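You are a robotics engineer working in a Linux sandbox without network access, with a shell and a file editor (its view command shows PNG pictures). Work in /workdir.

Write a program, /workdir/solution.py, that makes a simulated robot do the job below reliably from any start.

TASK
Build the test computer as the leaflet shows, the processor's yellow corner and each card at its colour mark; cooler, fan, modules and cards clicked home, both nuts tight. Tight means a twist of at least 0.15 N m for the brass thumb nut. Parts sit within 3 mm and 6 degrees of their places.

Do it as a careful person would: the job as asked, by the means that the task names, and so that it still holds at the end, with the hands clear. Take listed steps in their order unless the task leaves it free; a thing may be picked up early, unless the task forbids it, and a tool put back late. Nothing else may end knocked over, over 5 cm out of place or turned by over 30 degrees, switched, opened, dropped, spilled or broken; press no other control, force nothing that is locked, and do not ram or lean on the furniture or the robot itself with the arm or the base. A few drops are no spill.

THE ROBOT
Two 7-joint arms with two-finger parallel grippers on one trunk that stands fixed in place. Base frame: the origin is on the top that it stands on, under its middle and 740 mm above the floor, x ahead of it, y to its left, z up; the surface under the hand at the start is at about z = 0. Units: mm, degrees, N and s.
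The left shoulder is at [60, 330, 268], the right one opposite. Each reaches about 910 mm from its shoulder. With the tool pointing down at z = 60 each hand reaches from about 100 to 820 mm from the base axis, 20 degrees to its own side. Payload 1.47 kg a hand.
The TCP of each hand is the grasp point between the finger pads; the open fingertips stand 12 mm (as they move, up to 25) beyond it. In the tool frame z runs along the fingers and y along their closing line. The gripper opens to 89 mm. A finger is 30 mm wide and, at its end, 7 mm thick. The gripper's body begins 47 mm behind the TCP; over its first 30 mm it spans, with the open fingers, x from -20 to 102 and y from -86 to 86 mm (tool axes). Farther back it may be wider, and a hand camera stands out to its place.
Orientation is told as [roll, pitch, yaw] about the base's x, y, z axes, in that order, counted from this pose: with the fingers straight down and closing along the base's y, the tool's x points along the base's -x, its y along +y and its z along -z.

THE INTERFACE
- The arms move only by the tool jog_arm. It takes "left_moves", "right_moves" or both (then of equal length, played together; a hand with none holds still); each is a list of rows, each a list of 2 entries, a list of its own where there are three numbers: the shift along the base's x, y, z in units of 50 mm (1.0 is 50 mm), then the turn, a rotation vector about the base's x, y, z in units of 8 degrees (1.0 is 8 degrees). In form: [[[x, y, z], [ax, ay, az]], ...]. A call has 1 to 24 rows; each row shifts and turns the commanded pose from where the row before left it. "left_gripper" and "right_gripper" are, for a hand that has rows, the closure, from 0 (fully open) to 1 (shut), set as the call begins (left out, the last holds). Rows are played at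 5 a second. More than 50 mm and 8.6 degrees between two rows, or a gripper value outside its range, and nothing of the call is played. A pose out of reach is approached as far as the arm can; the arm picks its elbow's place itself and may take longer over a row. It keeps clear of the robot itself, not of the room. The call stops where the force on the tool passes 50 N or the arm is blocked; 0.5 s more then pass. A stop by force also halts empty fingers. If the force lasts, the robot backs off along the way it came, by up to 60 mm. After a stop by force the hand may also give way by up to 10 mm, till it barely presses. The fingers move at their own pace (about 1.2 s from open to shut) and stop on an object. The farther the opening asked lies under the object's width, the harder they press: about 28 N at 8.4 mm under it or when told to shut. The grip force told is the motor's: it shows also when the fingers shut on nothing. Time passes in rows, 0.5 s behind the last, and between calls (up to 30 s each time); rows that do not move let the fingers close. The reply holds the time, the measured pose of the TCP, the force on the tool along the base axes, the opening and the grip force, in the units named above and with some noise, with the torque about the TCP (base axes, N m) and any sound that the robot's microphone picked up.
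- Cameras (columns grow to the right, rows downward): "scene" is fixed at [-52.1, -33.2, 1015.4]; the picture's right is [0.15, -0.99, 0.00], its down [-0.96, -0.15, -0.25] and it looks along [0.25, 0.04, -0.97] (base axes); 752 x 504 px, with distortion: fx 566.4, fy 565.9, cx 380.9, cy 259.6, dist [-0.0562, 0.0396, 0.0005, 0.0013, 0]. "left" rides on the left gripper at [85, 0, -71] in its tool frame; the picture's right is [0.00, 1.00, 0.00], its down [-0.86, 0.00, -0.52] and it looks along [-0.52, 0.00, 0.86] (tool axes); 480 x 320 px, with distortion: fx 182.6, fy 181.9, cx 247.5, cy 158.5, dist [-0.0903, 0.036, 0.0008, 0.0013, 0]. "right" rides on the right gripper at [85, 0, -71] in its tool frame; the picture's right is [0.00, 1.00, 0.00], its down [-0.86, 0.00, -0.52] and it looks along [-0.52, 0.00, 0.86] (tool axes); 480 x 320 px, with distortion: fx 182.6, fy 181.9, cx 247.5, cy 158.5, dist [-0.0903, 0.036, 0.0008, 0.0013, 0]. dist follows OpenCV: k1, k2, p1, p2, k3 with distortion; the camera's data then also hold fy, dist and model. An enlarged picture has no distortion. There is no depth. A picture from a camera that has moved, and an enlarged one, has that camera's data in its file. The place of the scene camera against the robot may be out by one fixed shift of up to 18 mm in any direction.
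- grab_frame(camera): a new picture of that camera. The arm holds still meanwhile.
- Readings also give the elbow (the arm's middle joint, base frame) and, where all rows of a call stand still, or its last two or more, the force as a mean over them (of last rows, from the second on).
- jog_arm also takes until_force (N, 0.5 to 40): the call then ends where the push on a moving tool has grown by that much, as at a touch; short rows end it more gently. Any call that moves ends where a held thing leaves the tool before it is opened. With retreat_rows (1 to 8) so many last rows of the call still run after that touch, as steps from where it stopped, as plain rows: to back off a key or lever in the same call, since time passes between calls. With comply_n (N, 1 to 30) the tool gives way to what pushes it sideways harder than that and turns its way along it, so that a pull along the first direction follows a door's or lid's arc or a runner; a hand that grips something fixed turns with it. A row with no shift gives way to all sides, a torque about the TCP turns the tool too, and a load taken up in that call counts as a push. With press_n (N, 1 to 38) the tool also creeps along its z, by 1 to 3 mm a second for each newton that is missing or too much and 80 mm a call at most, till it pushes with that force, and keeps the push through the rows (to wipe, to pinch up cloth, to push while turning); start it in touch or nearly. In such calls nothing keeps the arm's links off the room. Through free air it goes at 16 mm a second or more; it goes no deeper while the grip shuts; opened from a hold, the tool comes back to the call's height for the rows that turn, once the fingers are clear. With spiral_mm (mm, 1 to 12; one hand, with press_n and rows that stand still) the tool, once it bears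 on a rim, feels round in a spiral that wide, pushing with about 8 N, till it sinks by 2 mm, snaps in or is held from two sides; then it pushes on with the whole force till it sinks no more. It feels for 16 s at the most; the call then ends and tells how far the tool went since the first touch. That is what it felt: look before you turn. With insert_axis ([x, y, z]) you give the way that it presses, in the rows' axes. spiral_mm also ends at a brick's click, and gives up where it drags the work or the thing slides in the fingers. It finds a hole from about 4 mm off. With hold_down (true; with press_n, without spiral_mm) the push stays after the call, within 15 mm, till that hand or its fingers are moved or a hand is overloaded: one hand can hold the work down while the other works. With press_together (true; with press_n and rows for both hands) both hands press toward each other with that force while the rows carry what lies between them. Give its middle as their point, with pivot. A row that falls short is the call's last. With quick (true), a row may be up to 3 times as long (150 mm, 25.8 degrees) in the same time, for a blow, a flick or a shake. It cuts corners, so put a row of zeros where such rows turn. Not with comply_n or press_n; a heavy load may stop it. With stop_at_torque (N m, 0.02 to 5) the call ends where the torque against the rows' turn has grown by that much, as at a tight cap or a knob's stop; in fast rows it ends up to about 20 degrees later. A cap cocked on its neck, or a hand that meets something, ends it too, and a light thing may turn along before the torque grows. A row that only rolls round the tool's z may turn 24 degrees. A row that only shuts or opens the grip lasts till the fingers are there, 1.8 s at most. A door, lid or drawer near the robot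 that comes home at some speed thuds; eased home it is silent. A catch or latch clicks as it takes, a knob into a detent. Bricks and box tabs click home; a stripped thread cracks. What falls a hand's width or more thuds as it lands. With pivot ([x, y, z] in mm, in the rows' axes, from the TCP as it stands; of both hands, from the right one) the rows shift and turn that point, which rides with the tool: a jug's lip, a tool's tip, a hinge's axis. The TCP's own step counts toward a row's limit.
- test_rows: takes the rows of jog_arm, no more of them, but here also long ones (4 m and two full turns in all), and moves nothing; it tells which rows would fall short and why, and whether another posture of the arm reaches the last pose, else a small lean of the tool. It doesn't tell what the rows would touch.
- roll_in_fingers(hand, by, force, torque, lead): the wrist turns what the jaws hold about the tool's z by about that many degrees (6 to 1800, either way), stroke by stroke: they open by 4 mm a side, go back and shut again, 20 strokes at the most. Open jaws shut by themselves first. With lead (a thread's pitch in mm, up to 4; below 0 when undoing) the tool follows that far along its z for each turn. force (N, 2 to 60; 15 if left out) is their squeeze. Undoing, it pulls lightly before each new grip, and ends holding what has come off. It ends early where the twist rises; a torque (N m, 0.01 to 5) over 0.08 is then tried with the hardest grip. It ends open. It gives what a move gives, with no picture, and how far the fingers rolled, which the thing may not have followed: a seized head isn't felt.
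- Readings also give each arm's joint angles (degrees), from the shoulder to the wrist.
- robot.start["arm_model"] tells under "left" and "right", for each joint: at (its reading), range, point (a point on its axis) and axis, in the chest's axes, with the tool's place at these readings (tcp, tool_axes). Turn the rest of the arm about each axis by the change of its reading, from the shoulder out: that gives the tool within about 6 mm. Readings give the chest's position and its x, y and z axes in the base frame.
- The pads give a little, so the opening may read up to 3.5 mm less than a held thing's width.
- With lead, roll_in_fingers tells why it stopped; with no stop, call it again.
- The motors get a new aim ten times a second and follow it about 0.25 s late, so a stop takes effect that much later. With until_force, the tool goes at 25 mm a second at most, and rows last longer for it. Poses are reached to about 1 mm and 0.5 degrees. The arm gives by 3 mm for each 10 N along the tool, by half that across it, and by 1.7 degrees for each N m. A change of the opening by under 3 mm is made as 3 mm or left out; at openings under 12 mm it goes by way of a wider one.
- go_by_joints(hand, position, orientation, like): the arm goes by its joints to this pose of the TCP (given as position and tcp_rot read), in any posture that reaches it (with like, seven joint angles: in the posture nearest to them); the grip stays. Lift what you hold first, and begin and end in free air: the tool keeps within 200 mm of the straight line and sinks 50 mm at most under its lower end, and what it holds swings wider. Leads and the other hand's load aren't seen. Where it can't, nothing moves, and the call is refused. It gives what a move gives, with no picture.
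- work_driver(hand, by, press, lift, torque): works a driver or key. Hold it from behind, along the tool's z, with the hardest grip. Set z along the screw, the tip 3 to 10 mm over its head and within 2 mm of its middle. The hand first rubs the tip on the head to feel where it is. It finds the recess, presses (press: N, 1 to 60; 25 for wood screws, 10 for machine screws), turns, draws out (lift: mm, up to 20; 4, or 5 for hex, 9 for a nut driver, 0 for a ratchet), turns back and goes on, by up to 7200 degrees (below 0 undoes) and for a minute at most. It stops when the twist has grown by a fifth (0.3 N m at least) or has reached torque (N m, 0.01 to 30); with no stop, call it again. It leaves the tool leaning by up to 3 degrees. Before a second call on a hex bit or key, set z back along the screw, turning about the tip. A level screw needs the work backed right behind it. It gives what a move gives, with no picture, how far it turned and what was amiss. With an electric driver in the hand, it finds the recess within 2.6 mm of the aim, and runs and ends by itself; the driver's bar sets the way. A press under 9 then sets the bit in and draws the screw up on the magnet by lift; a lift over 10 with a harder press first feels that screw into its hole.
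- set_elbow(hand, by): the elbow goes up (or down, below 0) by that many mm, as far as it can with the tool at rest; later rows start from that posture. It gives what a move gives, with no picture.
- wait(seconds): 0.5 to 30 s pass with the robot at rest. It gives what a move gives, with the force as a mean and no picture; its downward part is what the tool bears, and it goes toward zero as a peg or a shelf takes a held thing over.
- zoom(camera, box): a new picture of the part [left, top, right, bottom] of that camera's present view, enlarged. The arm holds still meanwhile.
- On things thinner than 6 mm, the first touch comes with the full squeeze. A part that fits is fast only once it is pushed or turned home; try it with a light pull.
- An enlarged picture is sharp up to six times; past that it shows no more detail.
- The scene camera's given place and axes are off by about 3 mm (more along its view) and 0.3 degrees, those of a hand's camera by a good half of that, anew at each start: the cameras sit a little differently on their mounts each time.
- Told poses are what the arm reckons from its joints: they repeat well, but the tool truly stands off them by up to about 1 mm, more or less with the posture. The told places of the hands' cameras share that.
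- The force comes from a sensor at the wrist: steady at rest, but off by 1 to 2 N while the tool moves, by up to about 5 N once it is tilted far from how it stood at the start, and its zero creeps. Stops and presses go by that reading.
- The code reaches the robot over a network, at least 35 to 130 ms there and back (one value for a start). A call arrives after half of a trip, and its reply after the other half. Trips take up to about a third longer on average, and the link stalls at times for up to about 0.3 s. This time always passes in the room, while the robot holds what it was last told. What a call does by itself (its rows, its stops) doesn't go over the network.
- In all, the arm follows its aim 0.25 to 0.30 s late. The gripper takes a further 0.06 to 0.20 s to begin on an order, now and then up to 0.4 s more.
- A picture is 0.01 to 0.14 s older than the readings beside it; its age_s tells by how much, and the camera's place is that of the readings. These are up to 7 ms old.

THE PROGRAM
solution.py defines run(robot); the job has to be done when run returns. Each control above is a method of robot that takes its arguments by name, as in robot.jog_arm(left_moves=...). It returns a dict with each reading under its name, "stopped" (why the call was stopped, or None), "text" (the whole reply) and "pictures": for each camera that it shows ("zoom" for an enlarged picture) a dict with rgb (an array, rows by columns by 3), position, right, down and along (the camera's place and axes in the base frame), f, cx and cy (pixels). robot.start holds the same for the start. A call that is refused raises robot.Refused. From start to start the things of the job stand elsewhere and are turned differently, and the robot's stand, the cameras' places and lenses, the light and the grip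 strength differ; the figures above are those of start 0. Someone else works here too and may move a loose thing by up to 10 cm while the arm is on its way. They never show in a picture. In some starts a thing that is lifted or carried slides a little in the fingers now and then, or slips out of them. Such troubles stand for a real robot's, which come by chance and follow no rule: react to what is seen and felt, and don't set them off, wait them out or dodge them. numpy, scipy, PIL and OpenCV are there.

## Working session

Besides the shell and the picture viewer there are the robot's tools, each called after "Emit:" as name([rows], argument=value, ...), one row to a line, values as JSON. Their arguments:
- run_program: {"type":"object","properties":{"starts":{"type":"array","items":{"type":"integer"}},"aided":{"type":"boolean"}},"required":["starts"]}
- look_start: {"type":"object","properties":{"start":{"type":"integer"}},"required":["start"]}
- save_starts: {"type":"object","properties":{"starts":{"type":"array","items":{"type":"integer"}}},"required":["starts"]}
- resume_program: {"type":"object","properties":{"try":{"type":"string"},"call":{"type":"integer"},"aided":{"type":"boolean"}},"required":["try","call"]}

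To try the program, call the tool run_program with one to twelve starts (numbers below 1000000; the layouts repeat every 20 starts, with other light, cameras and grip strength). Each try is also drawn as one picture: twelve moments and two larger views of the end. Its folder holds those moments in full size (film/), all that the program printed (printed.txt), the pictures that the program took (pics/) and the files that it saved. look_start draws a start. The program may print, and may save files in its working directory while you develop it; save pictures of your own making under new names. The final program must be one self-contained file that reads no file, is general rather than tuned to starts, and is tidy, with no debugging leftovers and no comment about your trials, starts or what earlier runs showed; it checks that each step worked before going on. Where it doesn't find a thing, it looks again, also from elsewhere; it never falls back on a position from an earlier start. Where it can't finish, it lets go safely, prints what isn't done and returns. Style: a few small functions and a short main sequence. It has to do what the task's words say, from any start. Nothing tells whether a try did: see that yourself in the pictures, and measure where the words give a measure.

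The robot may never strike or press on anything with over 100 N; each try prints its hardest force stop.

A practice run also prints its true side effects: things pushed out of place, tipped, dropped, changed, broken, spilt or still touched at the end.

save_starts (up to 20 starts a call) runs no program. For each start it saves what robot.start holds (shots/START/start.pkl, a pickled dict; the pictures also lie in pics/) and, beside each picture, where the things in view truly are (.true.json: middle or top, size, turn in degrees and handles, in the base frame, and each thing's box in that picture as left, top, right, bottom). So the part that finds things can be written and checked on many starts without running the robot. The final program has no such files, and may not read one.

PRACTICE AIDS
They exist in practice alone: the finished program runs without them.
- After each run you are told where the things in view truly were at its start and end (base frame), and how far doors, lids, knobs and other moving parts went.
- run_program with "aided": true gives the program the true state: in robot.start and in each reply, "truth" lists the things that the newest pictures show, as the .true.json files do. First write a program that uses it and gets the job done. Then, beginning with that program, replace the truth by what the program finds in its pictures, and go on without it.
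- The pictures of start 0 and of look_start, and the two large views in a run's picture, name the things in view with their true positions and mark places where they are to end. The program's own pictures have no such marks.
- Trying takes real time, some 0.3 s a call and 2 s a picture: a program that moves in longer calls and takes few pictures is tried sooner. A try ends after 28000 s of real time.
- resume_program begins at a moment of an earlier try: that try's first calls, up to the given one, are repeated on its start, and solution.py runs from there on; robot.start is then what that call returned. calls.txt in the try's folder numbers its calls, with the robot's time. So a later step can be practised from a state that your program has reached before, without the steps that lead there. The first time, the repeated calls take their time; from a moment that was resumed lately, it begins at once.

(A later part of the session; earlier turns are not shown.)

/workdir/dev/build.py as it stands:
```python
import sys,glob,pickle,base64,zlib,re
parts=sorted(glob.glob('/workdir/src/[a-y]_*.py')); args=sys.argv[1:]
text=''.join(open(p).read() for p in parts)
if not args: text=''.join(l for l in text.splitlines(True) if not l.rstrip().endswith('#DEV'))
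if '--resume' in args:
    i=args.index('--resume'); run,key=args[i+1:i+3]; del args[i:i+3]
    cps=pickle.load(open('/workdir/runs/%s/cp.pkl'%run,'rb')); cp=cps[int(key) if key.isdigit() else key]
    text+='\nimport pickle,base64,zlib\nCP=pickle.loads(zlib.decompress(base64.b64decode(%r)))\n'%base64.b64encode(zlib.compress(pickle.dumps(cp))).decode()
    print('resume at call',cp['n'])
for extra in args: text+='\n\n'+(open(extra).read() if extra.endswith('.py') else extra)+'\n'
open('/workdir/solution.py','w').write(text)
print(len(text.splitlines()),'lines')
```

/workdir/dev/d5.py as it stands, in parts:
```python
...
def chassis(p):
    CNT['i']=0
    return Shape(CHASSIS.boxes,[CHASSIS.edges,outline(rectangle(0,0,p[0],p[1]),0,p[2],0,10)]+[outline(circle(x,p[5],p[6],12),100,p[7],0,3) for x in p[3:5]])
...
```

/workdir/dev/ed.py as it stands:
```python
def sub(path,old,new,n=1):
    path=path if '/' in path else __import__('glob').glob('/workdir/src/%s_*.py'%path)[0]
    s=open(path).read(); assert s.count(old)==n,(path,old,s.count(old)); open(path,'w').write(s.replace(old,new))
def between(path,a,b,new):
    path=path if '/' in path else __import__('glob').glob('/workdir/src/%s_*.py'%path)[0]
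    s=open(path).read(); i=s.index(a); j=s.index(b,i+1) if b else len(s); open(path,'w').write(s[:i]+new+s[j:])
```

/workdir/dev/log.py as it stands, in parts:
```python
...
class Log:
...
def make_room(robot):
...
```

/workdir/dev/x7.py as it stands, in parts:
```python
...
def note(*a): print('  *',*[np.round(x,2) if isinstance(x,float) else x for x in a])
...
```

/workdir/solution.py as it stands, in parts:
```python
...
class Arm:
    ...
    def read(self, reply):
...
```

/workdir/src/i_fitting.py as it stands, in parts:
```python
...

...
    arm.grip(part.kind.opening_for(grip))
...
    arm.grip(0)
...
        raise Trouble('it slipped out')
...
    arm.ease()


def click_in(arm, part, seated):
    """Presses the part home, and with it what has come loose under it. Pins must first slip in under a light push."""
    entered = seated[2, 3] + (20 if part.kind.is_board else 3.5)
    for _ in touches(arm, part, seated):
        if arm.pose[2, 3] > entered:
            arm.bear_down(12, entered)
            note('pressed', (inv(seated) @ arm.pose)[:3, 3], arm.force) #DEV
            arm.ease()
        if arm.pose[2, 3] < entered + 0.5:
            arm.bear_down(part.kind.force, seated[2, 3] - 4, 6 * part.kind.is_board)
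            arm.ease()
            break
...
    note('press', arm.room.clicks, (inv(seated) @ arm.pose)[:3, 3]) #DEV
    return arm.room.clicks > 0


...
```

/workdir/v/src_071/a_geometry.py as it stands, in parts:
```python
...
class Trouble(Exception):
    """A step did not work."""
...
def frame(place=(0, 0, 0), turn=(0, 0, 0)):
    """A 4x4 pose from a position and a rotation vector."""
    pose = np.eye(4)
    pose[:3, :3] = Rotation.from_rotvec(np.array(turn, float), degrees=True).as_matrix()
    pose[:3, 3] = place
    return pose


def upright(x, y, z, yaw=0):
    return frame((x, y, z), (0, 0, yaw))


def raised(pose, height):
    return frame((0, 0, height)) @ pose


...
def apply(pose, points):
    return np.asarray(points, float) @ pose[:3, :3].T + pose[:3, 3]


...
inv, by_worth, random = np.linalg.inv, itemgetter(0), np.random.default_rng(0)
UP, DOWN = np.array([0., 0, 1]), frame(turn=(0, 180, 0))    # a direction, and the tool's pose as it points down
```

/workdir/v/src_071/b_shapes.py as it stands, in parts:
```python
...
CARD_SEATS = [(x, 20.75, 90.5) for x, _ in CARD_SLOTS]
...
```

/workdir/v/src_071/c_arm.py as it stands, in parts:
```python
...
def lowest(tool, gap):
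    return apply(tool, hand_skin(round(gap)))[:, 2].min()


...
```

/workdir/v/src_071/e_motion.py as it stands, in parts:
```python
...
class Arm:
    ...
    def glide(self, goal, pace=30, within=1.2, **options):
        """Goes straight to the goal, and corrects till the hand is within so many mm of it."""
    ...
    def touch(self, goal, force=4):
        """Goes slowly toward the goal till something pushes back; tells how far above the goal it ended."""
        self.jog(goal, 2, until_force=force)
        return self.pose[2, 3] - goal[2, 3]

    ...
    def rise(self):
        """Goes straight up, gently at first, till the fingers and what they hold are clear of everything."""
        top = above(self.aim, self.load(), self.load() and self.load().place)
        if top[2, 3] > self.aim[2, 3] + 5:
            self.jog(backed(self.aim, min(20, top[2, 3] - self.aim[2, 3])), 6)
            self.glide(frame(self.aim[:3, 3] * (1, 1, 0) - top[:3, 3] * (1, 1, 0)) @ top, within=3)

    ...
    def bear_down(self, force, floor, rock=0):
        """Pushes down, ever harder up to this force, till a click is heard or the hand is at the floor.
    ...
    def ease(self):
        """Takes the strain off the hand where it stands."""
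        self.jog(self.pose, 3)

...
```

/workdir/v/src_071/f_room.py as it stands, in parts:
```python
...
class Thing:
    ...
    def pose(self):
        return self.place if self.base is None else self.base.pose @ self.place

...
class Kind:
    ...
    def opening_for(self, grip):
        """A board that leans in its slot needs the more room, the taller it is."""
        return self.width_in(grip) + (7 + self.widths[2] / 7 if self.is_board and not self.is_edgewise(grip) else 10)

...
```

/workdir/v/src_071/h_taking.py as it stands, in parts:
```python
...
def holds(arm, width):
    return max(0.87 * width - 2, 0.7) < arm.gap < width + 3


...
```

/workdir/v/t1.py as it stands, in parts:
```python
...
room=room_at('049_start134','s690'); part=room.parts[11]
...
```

```bash
cd /workdir && export PYTHONPATH=$PYTHONPATH:dev && cp -r src v/src_071 && python3 - <<'E'
from ed import *
sub('i', '''def click_in(arm, part, seated):''', '''def catch(arm, part, seated):
    """Takes a new hold on a board that has slipped from the fingers into its slot, and presses on."""
    grip, proud = inv(part.place), part.kind.entry / 2
    arm.grip(part.kind.opening_for(grip))
    arm.glide(raised(seated, part.kind.entry + 2), 4, until_force=6)
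    arm.touch(raised(seated, proud - max(lowest(grip, part.kind.width) - part.kind.tips[-1], 0)))
    arm.grip(0)
    if not holds(arm, part.kind.width):
        raise Trouble('it slipped out')
    part.place = inv(arm.pose) @ raised(seated @ part.place, proud)
    arm.bear_down(part.kind.force, arm.pose[2, 3] - proud - 6, 6)
    arm.ease()


def click_in(arm, part, seated):''')
sub('i', '''    note('press', arm.room.clicks,''', '''    if part.kind.is_board and arm.room.clicks < 1 and not holds(arm, part.kind.width):
        catch(arm, part, seated)
    note('press', arm.room.clicks,''')
E
grep -n "catch" src/*.py
```

```text
src/f_room.py:134:        self.clicks = 0    # catches that have taken since the last part was done, less those that have let go
src/i_fitting.py:90:def catch(arm, part, seated):
src/i_fitting.py:117:        catch(arm, part, seated)
```

```bash
cd /workdir && export PYTHONPATH=$PYTHONPATH:dev && cat > dev/t1.py <<'E'
def run(robot):
    robot=Log(robot); room,_=make_room(robot); arm=room.arms[1]; part=room.parts[7]; arm.aim=arm.pose; room.arms[0].aim=room.arms[0].pose; room.clicks=0
    turn=Rotation.from_euler('xyz',[-0.1,-3.7,1.3],degrees=True).as_rotvec(degrees=True)
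    seated=frame((221.3,130.0,113.9),turn)@DOWN
    part.seat=min(CARD_SEATS,key=lambda s:np.linalg.norm(apply(room.chassis.pose,s)[:2]-seated[:2,3]))
    part.base,part.place=arm,inv(seated)@room.chassis.pose@upright(*part.seat)
    print('lowest',lowest(inv(part.place),1.6))
    catch(arm,part,seated); print('clicks',room.clicks)
    arm.grip(part.kind.width+8); part.base,part.place=room.chassis,upright(*part.seat); arm.rise()
E
python3 dev/build.py dev/log.py dev/t1.py --resume 070_start326 7
```

```text
resume at call 439
2179 lines
```

Emit:
resume_program(try="070_start326", call=475)

```text
start 326: the program ran to its end; ended at 896 s after 11 calls; force stops 0; side effects: none; picture: runs/071_start326/film.png
truly, at the start (base frame, mm): test computer chassis middle [206.0, 74.0, 59.0], turned -89.0 degrees; processor middle [279.0, -158.0, 22.0], turned -92.0 degrees; clamp bar middle [313.0, 276.0, 23.0], turned -3.0 degrees; processor cooler middle [350.0, -176.0, 35.0], turned -92.0 degrees; cooler fan middle [276.0, -230.0, 20.0], turned -92.0 degrees; regulator module middle [342.0, -286.0, 33.0], turned -92.0 degrees; memory module middle [222.0, -181.0, 28.0], turned -92.0 degrees; memory module middle [190.0, -180.0, 28.0], turned -92.0 degrees; video card middle [322.0, 413.0, 52.0], turned -93.0 degrees; sound card middle [319.0, 368.0, 52.0], turned -93.0 degrees; modem card middle [317.0, 323.0, 52.0], turned -93.0 degrees; brass thumb nut middle [196.0, -287.0, 18.0], turned 88.0 degrees; brass thumb nut middle [252.0, -289.0, 18.0], turned 88.0 degrees; computer leaflet middle [572.0, 55.0, 133.0], turned -93.0 degrees; chip holder middle [286.0, -218.0, 14.0], turned -92.0 degrees; card holder middle [321.0, 346.0,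 14.0], turned -93.0 degrees
truly, at the end (base frame, mm): test computer chassis middle [206.0, 74.0, 59.0], turned -89.0 degrees; processor middle [232.0, 19.0, 26.0], turned -89.0 degrees; clamp bar middle [313.0, 276.0, 23.0], turned -3.0 degrees; processor cooler middle [232.0, 19.0, 42.0], turned -89.0 degrees; cooler fan middle [232.0, 19.0, 65.0], turned -89.0 degrees; regulator module middle [233.0, -43.0, 39.0], turned -89.0 degrees; memory module middle [145.0, 3.0, 32.0], turned 91.0 degrees; memory module middle [121.0, 2.0, 33.0], turned -89.0 degrees; video card middle [322.0, 413.0, 52.0], turned -93.0 degrees; sound card middle [231.0, 124.0, 60.0], turned -89.0 degrees; modem card middle [233.0, 83.0, 60.0], turned -89.0 degrees; brass thumb nut middle [197.0, -287.0, 18.0], turned 88.0 degrees; brass thumb nut middle [252.0, -289.0, 18.0], turned 88.0 degrees; card holder middle [321.0, 346.0, 14.0], turned -93.0 degrees; computer leaflet middle [572.0, 55.0, 133.0], turned -93.0 degrees; chip holder middle [287.0, -218.0, 14.0], turned -92.0 degrees
lowest -1.5339682233473688
  #440 875s jog l {'gripper': 0.79} p[225.1, 130.9, 119.8] r[-0.3, -3.4, 1.2] F[-0.3, -0.5, -0.3] g18.8/0  
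  #441 877s jog l {'force': 6} p[221.8, 130.3, 124.4] r[-0.2, -3.9, 1.2] F[-0.3, -0.1, -0.2] g18.8/0  
  #442 879s jog l {'force': 4} p[221.3, 130.0, 108.1] r[-0.2, -3.9, 1.2] F[-0.3, -0.1, 0.1] g18.8/0  
  #443 882s jog l {'gripper': 1.0} p[221.4, 130.0, 108.1] r[-0.2, -3.9, 1.3] F[-0.3, -0.3, -0.1] g1.7/24  
  #444 885s jog l  p[221.7, 129.5, 108.4] r[-0.2, -3.8, 1.3] F[-1.1, 0.0, 6.2] g1.7/24  
  #445 887s jog l  p[221.2, 130.1, 107.0] r[-0.4, -4.3, 1.3] F[-0.3, -0.1, 10.3] g1.7/24  
  #446 890s jog l  p[220.3, 130.6, 104.0] r[-0.5, -4.3, 1.3] F[-0.4, -0.5, 11.4] g1.7/24  heard: snap
  #447 891s jog l  p[220.4, 130.3, 103.9] r[-0.5, -4.3, 1.4] F[-0.7, -0.4, 2.6] g1.7/24  
clicks 1
  #448 893s jog l {'gripper': 0.89} p[220.3, 130.3, 102.7] r[-0.5, -4.3, 1.4] F[-0.3, -0.6, -0.1] g9.9/0  
  #449 894s jog l  p[220.3, 130.5, 122.9] r[-0.5, -4.3, 1.4] F[-0.2, -0.3, -0.3] g9.9/0  
  #450 896s jog l  p[219.9, 130.9, 168.3] r[-0.5, -4.3, 1.4] F[-0.2, -0.2, -0.4] g9.9/0
```

```bash
cd /workdir && python3 dev/build.py && cp solution.py v/sol_072.py && python3 -m pyflakes solution.py 2>&1 | head; python3 -c "import ast;ast.parse(open('solution.py').read());print('ok')"; grep -n "note(\|DEV" solution.py | head -3; head -30 solution.py
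```

```text
2083 lines
python3.13: No module named pyflakes
ok
"""Builds the test computer in the leaflet's order. Lengths are in mm, angles in degrees."""
import itertools
from collections import namedtuple
from dataclasses import dataclass
from functools import cache
from operator import itemgetter

import cv2
import numpy as np
from scipy.linalg import eigh
from scipy.ndimage import gaussian_filter, gaussian_filter1d
from scipy.spatial.transform import Rotation


class Trouble(Exception):
    """A step did not work."""


# ---------------------------------------------------------------- geometry

def frame(place=(0, 0, 0), turn=(0, 0, 0)):
    """A 4x4 pose from a position and a rotation vector."""
    pose = np.eye(4)
    pose[:3, :3] = Rotation.from_rotvec(np.array(turn, float), degrees=True).as_matrix()
    pose[:3, 3] = place
    return pose


def upright(x, y, z, yaw=0):
    return frame((x, y, z), (0, 0, yaw))
```

Emit:
run_program(starts=[343,344,345,346])

```text
start 343: the program ran to its end; ended at 2270 s after 1115 calls; force stops 0; side effects: none; picture: runs/072_start343/film.png
truly, at the start (base frame, mm): test computer chassis middle [267.0, 17.0, 59.0], turned 156.0 degrees; processor middle [333.0, -198.0, 22.0], turned -87.0 degrees; clamp bar middle [325.0, 250.0, 23.0], turned -22.0 degrees; processor cooler middle [406.0, -210.0, 35.0], turned -87.0 degrees; cooler fan middle [336.0, -270.0, 20.0], turned -87.0 degrees; regulator module middle [407.0, -320.0, 33.0], turned -87.0 degrees; memory module middle [279.0, -226.0, 28.0], turned -87.0 degrees; memory module middle [247.0, -227.0, 28.0], turned -87.0 degrees; video card middle [375.0, 377.0, 52.0], turned -112.0 degrees; sound card middle [359.0, 335.0, 52.0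], turned -112.0 degrees; modem card middle [342.0, 293.0, 52.0], turned -112.0 degrees; brass thumb nut middle [363.0, -362.0, 10.0], turned -175.0 degrees; brass thumb nut middle [296.0, -333.0, 18.0], turned -97.0 degrees; computer leaflet middle [610.0, 14.0, 133.0], turned -88.0 degrees; chip holder middle [346.0, -258.0, 14.0], turned -87.0 degrees; card holder middle [353.0, 314.0, 14.0], turned -112.0 degrees
truly, at the end (base frame, mm): test computer chassis middle [267.0, 15.0, 59.0], turned 156.0 degrees; processor middle [205.0, 15.0, 26.0], turned 156.0 degrees; clamp bar middle [273.0, -89.0, 102.0], turned 156.0 degrees; processor cooler middle [205.0, 15.0, 42.0], turned 156.0 degrees; cooler fan middle [205.0, 15.0, 65.0], turned 156.0 degrees; regulator module middle [149.0, 40.0, 39.0], turned 156.0 degrees; memory module middle [229.0, 100.0, 32.0], turned 156.0 degrees; memory module middle [239.0, 122.0, 32.0], turned -24.0 degrees; video card middle [337.0, -46.0, 59.0], turned 156.0 degrees; sound card middle [299.0, -30.0, 59.0], turned 156.0 degrees; modem card middle [262.0, -13.0, 59.0], turned 156.0 degrees; brass thumb nut middle [339.0, -117.0, 113.0], turned -161.0 degrees; brass thumb nut middle [207.0, -58.0, 113.0], turned 136.0 degrees
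card: it slipped out
card: the left hand met something
card: it is not where it was
card: the fingers missed it
card: it is not where it was
card: the right hand met something
card: the right hand met something
The computer is built.

start 344: the program ran to its end; ended at 2158 s after 1073 calls; force stops 0; side effects: none; picture: runs/072_start344/film.png
truly, at the start (base frame, mm): test computer chassis middle [232.0, 54.0, 59.0], turned -171.0 degrees; processor middle [319.0, -198.0, 22.0], turned -90.0 degrees; clamp bar middle [367.0, 224.0, 23.0], turned 2.0 degrees; processor cooler middle [400.0, -144.0, 28.0], turned -78.0 degrees; cooler fan middle [320.0, -270.0, 20.0], turned -90.0 degrees; regulator module middle [388.0, -323.0, 33.0], turned -90.0 degrees; memory module middle [264.0, -223.0, 28.0], turned -90.0 degrees; memory module middle [232.0, -223.0, 28.0], turned -90.0 degrees; video card middle [363.0, 361.0, 52.0], turned -88.0 degrees; sound card middle [365.0, 316.0, 52.0], turned -88.0 degrees; modem card middle [366.0, 271.0, 52.0], turned -88.0 degrees; brass thumb nut middle [206.0, -325.0, 11.0], turned -93.0 degrees; brass thumb nut middle [298.0, -330.0, 18.0], turned 90.0 degrees; chip holder middle [330.0, -258.0, 14.0], turned -90.0 degrees; computer leaflet middle [627.0, 48.0, 133.0], turned -88.0 degrees; card holder middle [368.0, 294.0, 14.0], turned -88.0 degrees
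truly, at the end (base frame, mm): test computer chassis middle [232.0, 53.0, 59.0], turned -171.0 degrees; processor middle [180.0, 20.0, 26.0], turned -171.0 degrees; clamp bar middle [293.0, -29.0, 102.0], turned -171.0 degrees; processor cooler middle [180.0, 20.0, 42.0], turned -171.0 degrees; cooler fan middle [180.0, 20.0, 65.0], turned -81.0 degrees; regulator module middle [119.0, 10.0, 39.0], turned -171.0 degrees; memory module middle [153.0, 104.0, 32.0], turned -171.0 degrees; memory module middle [150.0, 128.0, 32.0], turned -171.0 degrees; video card middle [324.0, 41.0, 59.0], turned -171.0 degrees; sound card middle [284.0, 35.0, 59.0], turned -171.0 degrees; modem card middle [243.0, 28.0, 59.0], turned -171.0 degrees; brass thumb nut middle [364.0, -17.0, 113.0], turned 95.0 degrees; brass thumb nut middle [222.0, -40.0, 113.0], turned -115.0 degrees
fan: it is not where it was
fan: it is not seen in the fingers
card: the left hand met something
nut: the left hand met something
nut: it slipped out
nut: the right arm was stopped on its way
nut: it slipped out
The computer is built.

start 345: the program ran to its end; ended at 1574 s after 757 calls; force stops 0; side effects: none; picture: runs/072_start345/film.png
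truly, at the start (base frame, mm): test computer chassis middle [292.0, 73.0, 59.0], turned -88.0 degrees; processor middle [275.0, -145.0, 22.0], turned -90.0 degrees; clamp bar middle [313.0, 280.0, 23.0], turned -1.0 degrees; processor cooler middle [347.0, -160.0, 35.0], turned -90.0 degrees; cooler fan middle [275.0, -217.0, 20.0], turned -90.0 degrees; regulator module middle [343.0, -270.0, 33.0], turned -90.0 degrees; memory module middle [220.0, -170.0, 28.0], turned -90.0 degrees; memory module middle [188.0, -170.0, 28.0], turned -90.0 degrees; video card middle [315.0, 416.0, 52.0], turned -91.0 degrees; sound card middle [314.0, 371.0, 52.0], turned -91.0 degrees; modem card middle [314.0, 326.0, 52.0], turned -91.0 degrees; brass thumb nut middle [166.0, -312.0, 11.0], turned 140.0 degrees; brass thumb nut middle [253.0, -277.0, 18.0], turned 90.0 degrees; computer leaflet middle [572.0, 146.0, 133.0], turned -90.0 degrees; card holder middle [317.0, 350.0, 14.0], turned -91.0 degrees; chip holder middle [285.0, -205.0, 14.0], turned -90.0 degrees
truly, at the end (base frame, mm): test computer chassis middle [291.0, 74.0, 59.0], turned -88.0 degrees; clamp bar middle [379.0, 124.0, 102.0], turned -88.0 degrees; processor cooler middle [318.0, 19.0, 42.0], turned -88.0 degrees; cooler fan middle [318.0, 19.0, 65.0], turned -88.0 degrees; regulator module middle [320.0, -43.0, 39.0], turned -88.0 degrees; memory module middle [231.0, 1.0, 33.0], turned -88.0 degrees; memory module middle [207.0, 1.0, 32.0], turned 92.0 degrees; video card middle [314.0, 164.0, 59.0], turned -88.0 degrees; sound card middle [316.0, 123.0, 59.0], turned -88.0 degrees; modem card middle [317.0, 82.0, 59.0], turned -88.0 degrees; brass thumb nut middle [382.0, 53.0, 113.0],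 turned -177.0 degrees; brass thumb nut middle [377.0, 197.0, 113.0], turned -31.0 degrees
The computer is built.

start 346: the program ran to its end; ended at 1421 s after 701 calls; force stops 0; side effects: none; picture: runs/072_start346/film.png
truly, at the start (base frame, mm): test computer chassis middle [206.0, 74.0, 59.0], turned -89.0 degrees; processor middle [279.0, -158.0, 22.0], turned -92.0 degrees; clamp bar middle [313.0, 276.0, 23.0], turned -3.0 degrees; processor cooler middle [350.0, -176.0, 35.0], turned -92.0 degrees; cooler fan middle [276.0, -230.0, 20.0], turned -92.0 degrees; regulator module middle [342.0, -286.0, 33.0], turned -92.0 degrees; memory module middle [222.0, -181.0, 28.0], turned -92.0 degrees; memory module middle [190.0, -180.0, 28.0], turned -92.0 degrees; video card middle [322.0, 413.0, 52.0], turned -93.0 degrees; sound card middle [319.0, 368.0, 52.0], turned -93.0 degrees; modem card middle [317.0, 323.0, 52.0], turned -93.0 degrees; brass thumb nut middle [196.0, -287.0, 18.0], turned 88.0 degrees; brass thumb nut middle [252.0, -289.0, 18.0], turned 88.0 degrees; computer leaflet middle [572.0, 55.0, 133.0], turned -93.0 degrees; chip holder middle [286.0, -218.0, 14.0], turned -92.0 degrees; card holder middle [321.0, 346.0, 14.0], turned -93.0 degrees
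truly, at the end (base frame, mm): test computer chassis middle [205.0, 75.0, 59.0], turned -88.0 degrees; processor middle [232.0, 20.0, 26.0], turned -88.0 degrees; clamp bar middle [294.0, 125.0, 102.0], turned -88.0 degrees; processor cooler middle [231.0, 20.0, 42.0], turned -88.0 degrees; cooler fan middle [231.0, 20.0, 65.0], turned -88.0 degrees; regulator module middle [234.0, -42.0, 39.0], turned -88.0 degrees; memory module middle [145.0, 3.0, 32.0], turned -88.0 degrees; memory module middle [121.0, 3.0, 32.0], turned -88.0 degrees; video card middle [229.0, 165.0, 60.0], turned -88.0 degrees; sound card middle [230.0, 124.0, 59.0], turned -88.0 degrees; modem card middle [231.0, 84.0, 59.0], turned -88.0 degrees; brass thumb nut middle [292.0, 198.0, 113.0], turned 12.0 degrees; brass thumb nut middle [296.0, 54.0, 113.0], turned -31.0 degrees
The computer is built.
```

```bash
cd /workdir && for d in runs/072_* runs/070_*; do echo $d $(stat -c '%w' $d | cut -c12-19) $(stat -c '%y' $d/solution.py | cut -c12-19) $(stat -c '%y' $d/film.png | cut -c12-19) $(tail -1 $d/calls.txt); done; cmp solution.py v/sol_072.py && echo same
```

```text
runs/072_start343 12:24:04 12:24:04 00:00:00 1115 2270.3 s go_by_joints
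runs/072_start344 12:24:05 12:24:05 00:00:00 1073 2158.2 s go_by_joints
runs/072_start345 12:24:06 12:24:06 00:00:00 757 1573.6 s go_by_joints
runs/072_start346 12:24:05 12:24:05 00:00:00 701 1421.3 s go_by_joints
runs/070_start326 10:50:23 10:50:23 00:00:00 1077 2661.6 s go_by_joints
runs/070_start327 10:50:23 10:50:23 00:00:00 736 1485.8 s go_by_joints
runs/070_start328 10:50:23 10:50:23 00:00:00 792 1753.6 s go_by_joints
runs/070_start329 10:50:13 10:50:13 00:00:00 782 1668.1 s go_by_joints
runs/070_start330 10:50:33 10:50:33 00:00:00 832 1761.3 s go_by_joints
runs/070_start331 10:50:12 10:50:12 00:00:00 776 1562.2 s go_by_joints
runs/070_start333 10:50:13 10:50:13 00:00:00 847 1726.0 s go_by_joints
runs/070_start335 10:50:33 10:50:33 00:00:00 800 1586.9 s go_by_joints
runs/070_start336 10:50:33 10:50:33 00:00:00 820 1605.6 s go_by_joints
runs/070_start338 10:50:33 10:50:33 00:00:00 2580 5837.8 s go_by_joints
runs/070_start341 10:50:12 10:50:12 00:00:00 1116 2586.5 s go_by_joints
runs/070_start342 10:50:22 10:50:22 00:00:00 857 1703.0 s go_by_joints
same
```

View /workdir/runs/072_start343/film.png

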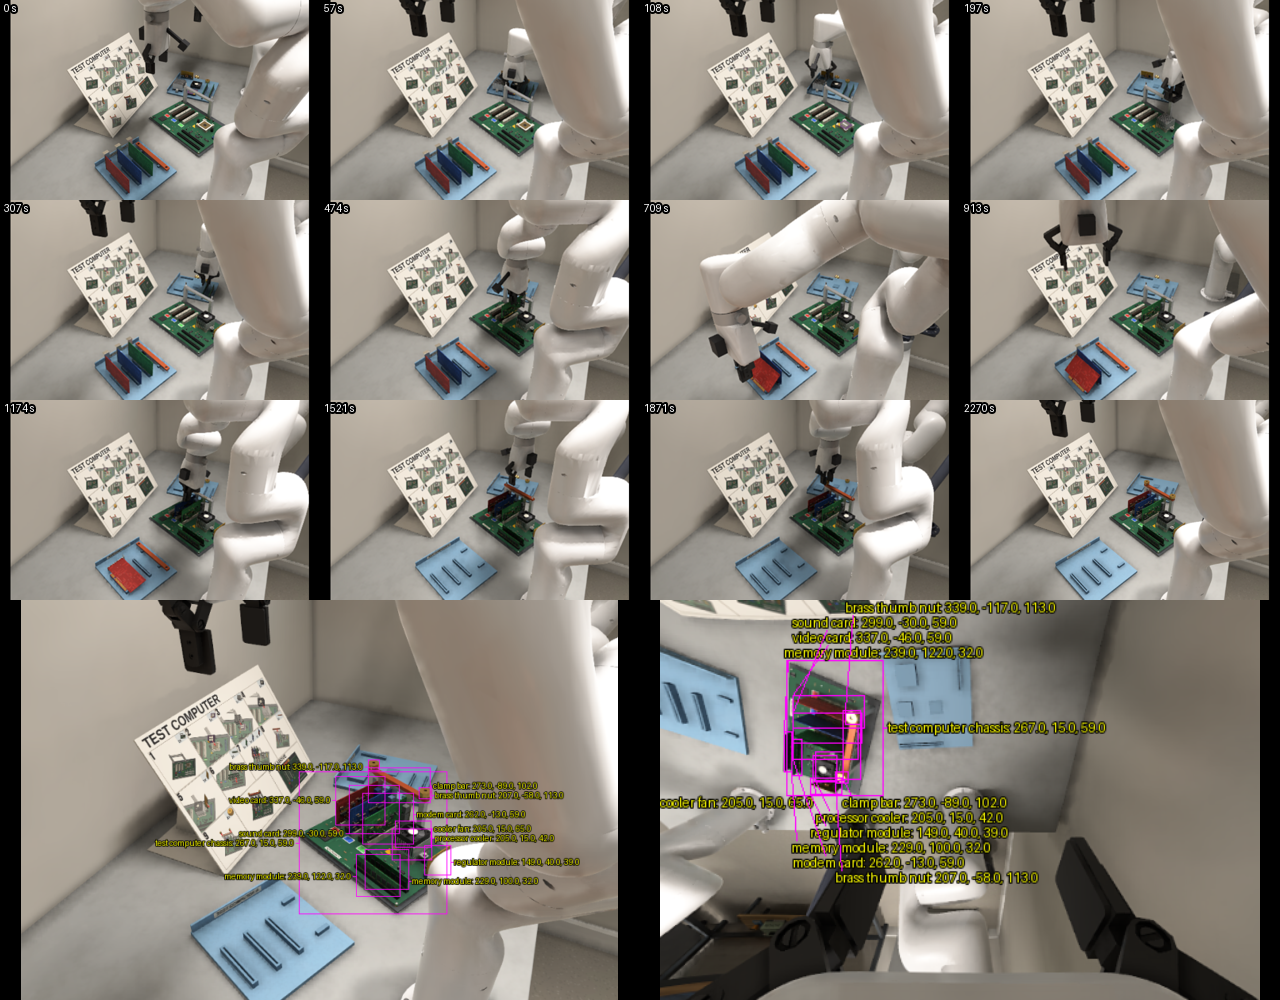

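Emit:
run_program(starts=[347,348,349,350,351,352])

```text
start 347: the program ran to its end; ended at 2744 s after 1350 calls; force stops 0; side effects: none; picture: runs/073_start347/film.png
truly, at the start (base frame, mm): test computer chassis middle [199.0, 128.0, 59.0], turned -179.0 degrees; processor middle [282.0, -102.0, 22.0], turned -87.0 degrees; clamp bar middle [244.0, 320.0, 23.0], turned -4.0 degrees; processor cooler middle [354.0, -113.0, 35.0], turned -87.0 degrees; cooler fan middle [285.0, -174.0, 20.0], turned -87.0 degrees; regulator module middle [356.0, -223.0, 33.0], turned -87.0 degrees; memory module middle [227.0, -129.0, 28.0], turned -87.0 degrees; memory module middle [196.0, -131.0, 28.0], turned -87.0 degrees; video card middle [254.0, 457.0, 52.0], turned -94.0 degrees; sound card middle [251.0, 412.0, 52.0], turned -94.0 degrees; modem card middle [248.0, 367.0, 52.0], turned -94.0 degrees; brass thumb nut middle [210.0, -237.0, 18.0], turned 93.0 degrees; brass thumb nut middle [274.0, -247.0, 18.0], turned 36.0 degrees; computer leaflet middle [566.0, 136.0, 133.0], turned -87.0 degrees; chip holder middle [295.0, -161.0, 14.0], turned -87.0 degrees; card holder middle [252.0, 390.0, 14.0], turned -94.0 degrees
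truly, at the end (base frame, mm): test computer chassis middle [199.0, 127.0, 59.0], turned -179.0 degrees; processor middle [143.0, 101.0, 26.0], turned -179.0 degrees; clamp bar middle [247.0, 36.0, 102.0], turned -179.0 degrees; processor cooler middle [143.0, 101.0, 42.0], turned -179.0 degrees; cooler fan middle [143.0, 101.0, 65.0], turned -179.0 degrees; regulator module middle [81.0, 100.0, 39.0], turned -179.0 degrees; memory module middle [128.0, 188.0, 32.0], turned 1.0 degrees; memory module middle [128.0, 212.0, 33.0], turned -179.0 degrees; video card middle [288.0, 101.0, 59.0], turned -179.0 degrees; sound card middle [247.0, 101.0, 59.0], turned -179.0 degrees; modem card middle [207.0, 100.0, 59.0], turned -179.0 degrees; brass thumb nut middle [176.0, 36.0, 113.0], turned 61.0 degrees; brass thumb nut middle [320.0, 38.0, 113.0], turned -119.0 degrees
processor: the right arm was stopped on its way
processor: the left hand met something
processor: it cannot be got into a good grip
processor: the right hand met something
processor: the left hand met something
processor: it cannot be got into a good grip
The computer is built.

start 348: the program ran to its end; ended at 1640 s after 833 calls; force stops 0; side effects: none; picture: runs/073_start348/film.png
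truly, at the start (base frame, mm): test computer chassis middle [194.0, 29.0, 59.0], turned -87.0 degrees; processor middle [232.0, -196.0, 22.0], turned -90.0 degrees; clamp bar middle [222.0, 221.0, 23.0], turned -2.0 degrees; processor cooler middle [304.0, -211.0, 35.0], turned -90.0 degrees; cooler fan middle [233.0, -268.0, 20.0], turned -90.0 degrees; regulator module middle [301.0, -321.0, 33.0], turned -90.0 degrees; memory module middle [177.0, -221.0, 28.0], turned -90.0 degrees; memory module middle [145.0, -222.0, 28.0], turned -90.0 degrees; video card middle [228.0, 358.0, 52.0], turned -92.0 degrees; sound card middle [226.0, 313.0, 52.0], turned -92.0 degrees; modem card middle [224.0, 268.0, 52.0], turned -92.0 degrees; brass thumb nut middle [320.0, -359.0, 11.0], turned 11.0 degrees; brass thumb nut middle [233.0, -336.0, 18.0], turned 127.0 degrees; computer leaflet middle [518.0, 34.0, 133.0], turned -89.0 degrees; chip holder middle [243.0, -256.0, 14.0], turned -90.0 degrees; card holder middle [228.0, 291.0, 14.0], turned -92.0 degrees
truly, at the end (base frame, mm): test computer chassis middle [193.0, 30.0, 59.0], turned -87.0 degrees; processor middle [221.0, -26.0, 26.0], turned -87.0 degrees; clamp bar middle [281.0, 82.0, 102.0], turned -87.0 degrees; processor cooler middle [221.0, -25.0, 42.0], turned -87.0 degrees; cooler fan middle [221.0, -25.0, 65.0], turned -87.0 degrees; regulator module middle [225.0, -87.0, 39.0], turned -87.0 degrees; memory module middle [135.0, -44.0, 32.0], turned -87.0 degrees; memory module middle [111.0, -45.0, 33.0], turned 93.0 degrees; video card middle [216.0, 120.0, 59.0], turned -87.0 degrees; sound card middle [218.0, 79.0, 59.0], turned -87.0 degrees; modem card middle [220.0, 38.0, 60.0], turned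 -87.0 degrees; brass thumb nut middle [285.0, 10.0, 113.0], turned 5.0 degrees; brass thumb nut middle [278.0, 154.0, 113.0], turned 90.0 degrees
memory module: it slipped out
card: the left hand met something
The computer is built.

start 349: the program ran to its end; ended at 1491 s after 737 calls; force stops 0; side effects: none; picture: runs/073_start349/film.png
truly, at the start (base frame, mm): test computer chassis middle [241.0, -71.0, 59.0], turned 91.0 degrees; processor middle [332.0, -297.0, 22.0], turned -98.0 degrees; clamp bar middle [374.0, 134.0, 23.0], turned 7.0 degrees; processor cooler middle [401.0, -322.0, 35.0], turned -98.0 degrees; cooler fan middle [322.0, -369.0, 20.0], turned -98.0 degrees; regulator module middle [382.0, -431.0, 33.0], turned -98.0 degrees; memory module middle [274.0, -314.0, 28.0], turned -98.0 degrees; memory module middle [242.0, -310.0, 28.0], turned -98.0 degrees; video card middle [359.0, 270.0, 52.0], turned -83.0 degrees; sound card middle [364.0, 225.0, 52.0], turned -83.0 degrees; modem card middle [369.0, 180.0, 52.0], turned -83.0 degrees; brass thumb nut middle [421.0, -395.0, 18.0], turned 3.0 degrees; brass thumb nut middle [292.0, -425.0, 18.0], turned 82.0 degrees; computer leaflet middle [613.0, -119.0, 133.0], turned -85.0 degrees; chip holder middle [334.0, -358.0, 14.0], turned -98.0 degrees; card holder middle [369.0, 204.0, 14.0], turned -83.0 degrees
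truly, at the end (base frame, mm): test computer chassis middle [240.0, -69.0, 59.0], turned 90.0 degrees; processor middle [214.0, -13.0, 26.0], turned 90.0 degrees; clamp bar middle [149.0, -118.0, 102.0], turned 90.0 degrees; processor cooler middle [214.0, -13.0, 42.0], turned -90.0 degrees; cooler fan middle [214.0, -13.0, 65.0], turned 90.0 degrees; regulator module middle [214.0, 49.0, 39.0], turned 90.0 degrees; memory module middle [301.0, 1.0, 32.0], turned -90.0 degrees; memory module middle [325.0, 1.0, 32.0], turned 90.0 degrees; video card middle [213.0, -158.0, 59.0], turned 90.0 degrees; sound card middle [213.0, -118.0, 59.0], turned 90.0 degrees; modem card middle [214.0, -77.0, 59.0], turned 90.0 degrees; brass thumb nut middle [149.0, -190.0, 113.0], turned 8.0 degrees; brass thumb nut middle [149.0, -46.0, 113.0], turned 101.0 degrees
The computer is built.

start 350: the program ran to its end; ended at 1732 s after 882 calls; force stops 0; side effects: none; picture: runs/073_start350/film.png
truly, at the start (base frame, mm): test computer chassis middle [301.0, 25.0, 59.0], turned 167.0 degrees; processor middle [331.0, -190.0, 22.0], turned -94.0 degrees; clamp bar middle [354.0, 239.0, 23.0], turned -14.0 degrees; processor cooler middle [401.0, -211.0, 35.0], turned -94.0 degrees; cooler fan middle [325.0, -262.0, 20.0], turned -94.0 degrees; regulator module middle [389.0, -320.0, 33.0], turned -94.0 degrees; memory module middle [274.0, -211.0, 28.0], turned -94.0 degrees; memory module middle [242.0, -208.0, 28.0], turned -94.0 degrees; video card middle [386.0, 372.0, 52.0], turned -104.0 degrees; sound card middle [376.0, 329.0, 52.0], turned -104.0 degrees; modem card middle [365.0, 285.0, 52.0], turned -104.0 degrees; brass thumb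 nut middle [251.0, -372.0, 8.0], turned 72.0 degrees; brass thumb nut middle [187.0, -291.0, 8.0], turned 47.0 degrees; computer leaflet middle [617.0, 22.0, 133.0], turned -93.0 degrees; chip holder middle [336.0, -251.0, 14.0], turned -94.0 degrees; card holder middle [373.0, 307.0, 14.0], turned -104.0 degrees
truly, at the end (base frame, mm): test computer chassis middle [301.0, 25.0, 59.0], turned 167.0 degrees; clamp bar middle [326.0, -75.0, 102.0], turned 167.0 degrees; processor cooler middle [240.0, 14.0, 42.0], turned 167.0 degrees; cooler fan middle [240.0, 14.0, 65.0], turned 167.0 degrees; regulator module middle [180.0, 27.0, 39.0], turned 167.0 degrees; memory module middle [247.0, 101.0, 33.0], turned 167.0 degrees; memory module middle [252.0, 125.0, 33.0], turned -13.0 degrees; video card middle [381.0, -22.0, 59.0], turned 167.0 degrees; sound card middle [341.0, -13.0, 59.0], turned 167.0 degrees; modem card middle [302.0, -3.0, 59.0], turned 167.0 degrees; brass thumb nut middle [396.0, -91.0, 113.0], turned 170.0 degrees; brass thumb nut middle [256.0, -58.0, 113.0], turned -61.0 degrees
nut: it is not where it was
nut: the fingers missed it
nut: the left hand met something
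The computer is built.

start 351: the program ran to its end; ended at 1716 s after 808 calls; force stops 0; side effects: none; picture: runs/073_start351/film.png
truly, at the start (base frame, mm): test computer chassis middle [343.0, 6.0, 59.0], turned -95.0 degrees; processor middle [325.0, -195.0, 22.0], turned -90.0 degrees; clamp bar middle [330.0, 242.0, 23.0], turned 13.0 degrees; processor cooler middle [397.0, -210.0, 35.0], turned -90.0 degrees; cooler fan middle [325.0, -267.0, 20.0], turned -90.0 degrees; regulator module middle [393.0, -320.0, 33.0], turned -90.0 degrees; memory module middle [270.0, -220.0, 28.0], turned -90.0 degrees; memory module middle [238.0, -220.0, 28.0], turned -90.0 degrees; video card middle [300.0, 376.0, 52.0], turned -77.0 degrees; sound card middle [310.0, 332.0, 52.0], turned -77.0 degrees; modem card middle [320.0, 288.0, 52.0], turned -77.0 degrees; brass thumb nut middle [254.0, -364.0, 11.0], turned 179.0 degrees; brass thumb nut middle [303.0, -327.0, 18.0], turned 90.0 degrees; computer leaflet middle [618.0, 2.0, 133.0], turned -85.0 degrees; card holder middle [317.0, 311.0, 14.0], turned -77.0 degrees; chip holder middle [335.0, -255.0, 14.0], turned -90.0 degrees
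truly, at the end (base frame, mm): test computer chassis middle [341.0, 7.0, 59.0], turned -95.0 degrees; processor middle [361.0, -51.0, 26.0], turned -95.0 degrees; clamp bar middle [435.0, 46.0, 102.0], turned -95.0 degrees; processor cooler middle [362.0, -51.0, 42.0], turned -94.0 degrees; cooler fan middle [362.0, -51.0, 65.0], turned -95.0 degrees; regulator module middle [357.0, -113.0, 39.0], turned -95.0 degrees; memory module middle [274.0, -59.0, 33.0], turned -95.0 degrees; memory module middle [250.0, -56.0, 32.0], turned -95.0 degrees; video card middle [375.0, 93.0, 59.0], turned -95.0 degrees; sound card middle [372.0, 52.0, 59.0], turned -95.0 degrees; modem card middle [369.0, 12.0, 59.0], turned -95.0 degrees; brass thumb nut middle [441.0, 119.0, 113.0], turned 155.0 degrees; brass thumb nut middle [429.0, -25.0, 113.0], turned -67.0 degrees
nut: the right arm was stopped on its way
The computer is built.

start 352: the program ran to its end; ended at 1486 s after 742 calls; force stops 0; side effects: none; picture: runs/073_start352/film.png
truly, at the start (base frame, mm): test computer chassis middle [196.0, 111.0, 59.0], turned -90.0 degrees; processor middle [283.0, -116.0, 22.0], turned -99.0 degrees; clamp bar middle [223.0, 329.0, 23.0], turned -10.0 degrees; processor cooler middle [351.0, -142.0, 35.0], turned -99.0 degrees; cooler fan middle [352.0, -14.0, 6.0], turned -85.0 degrees; regulator module middle [330.0, -250.0, 33.0], turned -99.0 degrees; memory module middle [224.0, -132.0, 28.0], turned -99.0 degrees; memory module middle [192.0, -127.0, 28.0], turned -99.0 degrees; video card middle [248.0, 463.0, 52.0], turned -100.0 degrees; sound card middle [240.0, 419.0, 52.0], turned -100.0 degrees; modem card middle [232.0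, 375.0, 52.0], turned -100.0 degrees; brass thumb nut middle [185.0, -234.0, 18.0], turned 81.0 degrees; brass thumb nut middle [227.0, -253.0, 18.0], turned -20.0 degrees; computer leaflet middle [562.0, 121.0, 133.0], turned -90.0 degrees; chip holder middle [283.0, -177.0, 14.0], turned -99.0 degrees; card holder middle [239.0, 397.0, 14.0], turned -100.0 degrees
truly, at the end (base frame, mm): test computer chassis middle [196.0, 112.0, 59.0], turned -90.0 degrees; clamp bar middle [287.0, 160.0, 102.0], turned -90.0 degrees; processor cooler middle [221.0, 56.0, 42.0], turned -90.0 degrees; cooler fan middle [221.0, 56.0, 65.0], turned 0.0 degrees; regulator module middle [221.0, -6.0, 39.0], turned -90.0 degrees; memory module middle [134.0, 42.0, 32.0], turned -90.0 degrees; memory module middle [110.0, 42.0, 32.0], turned -90.0 degrees; video card middle [223.0, 201.0, 59.0], turned -90.0 degrees; sound card middle [223.0, 160.0, 59.0], turned -90.0 degrees; modem card middle [223.0, 119.0, 60.0], turned -90.0 degrees; brass thumb nut middle [287.0, 232.0, 113.0], turned 122.0 degrees; brass thumb nut middle [287.0, 88.0, 113.0], turned -31.0 degrees
The computer is built.
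```

```bash
cd /workdir && cmp solution.py v/sol_072.py && cmp solution.py runs/073_start352/solution.py && echo "final file = tested file"; grep -n "open(\|imread\|imwrite\|pickle\|truth\|#DEV" solution.py | head
```

```text
final file = tested file
```

View /workdir/runs/073_start347/film.png

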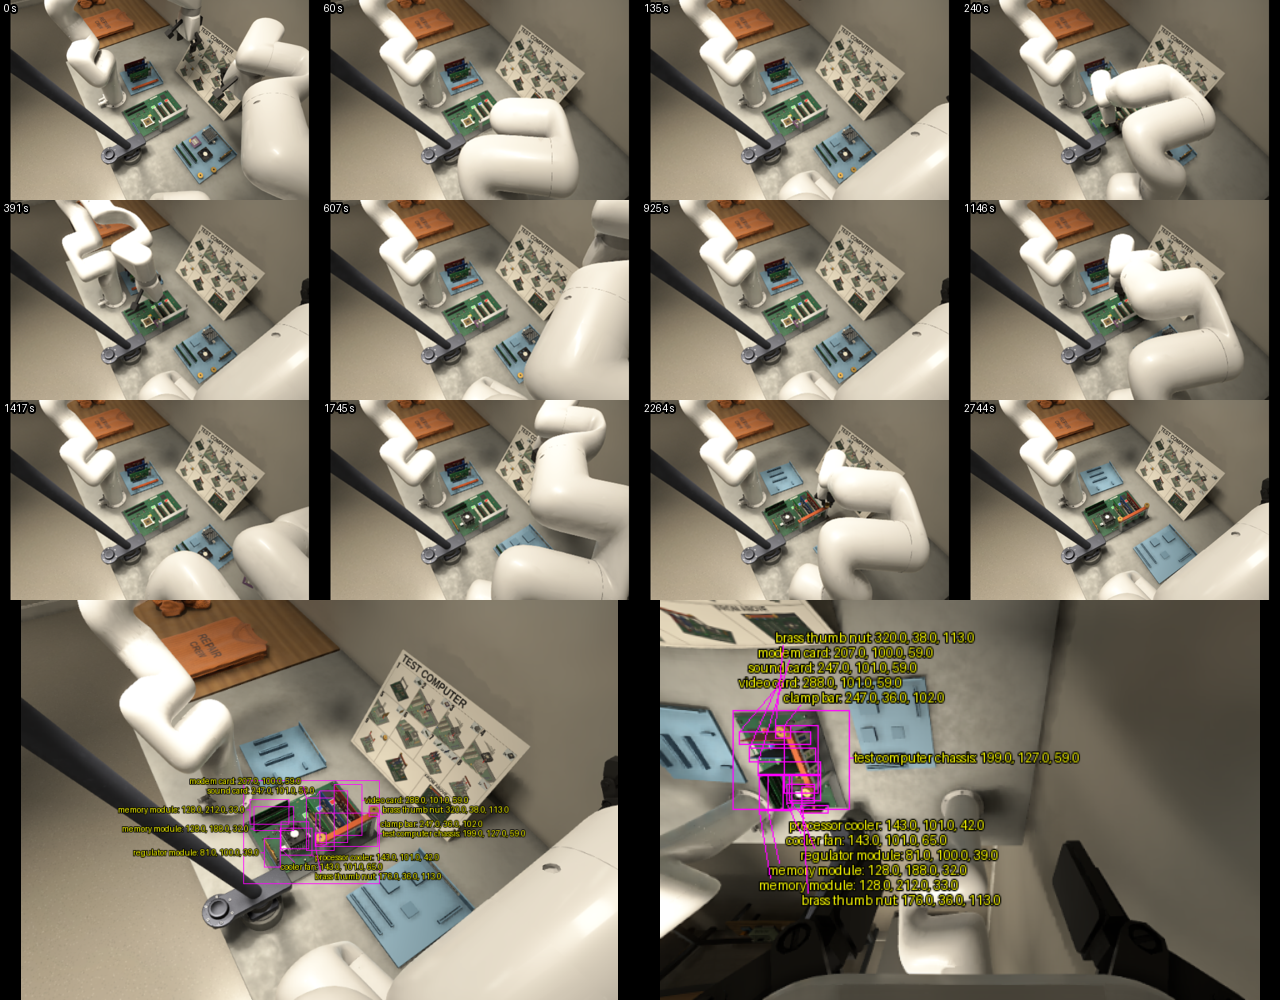

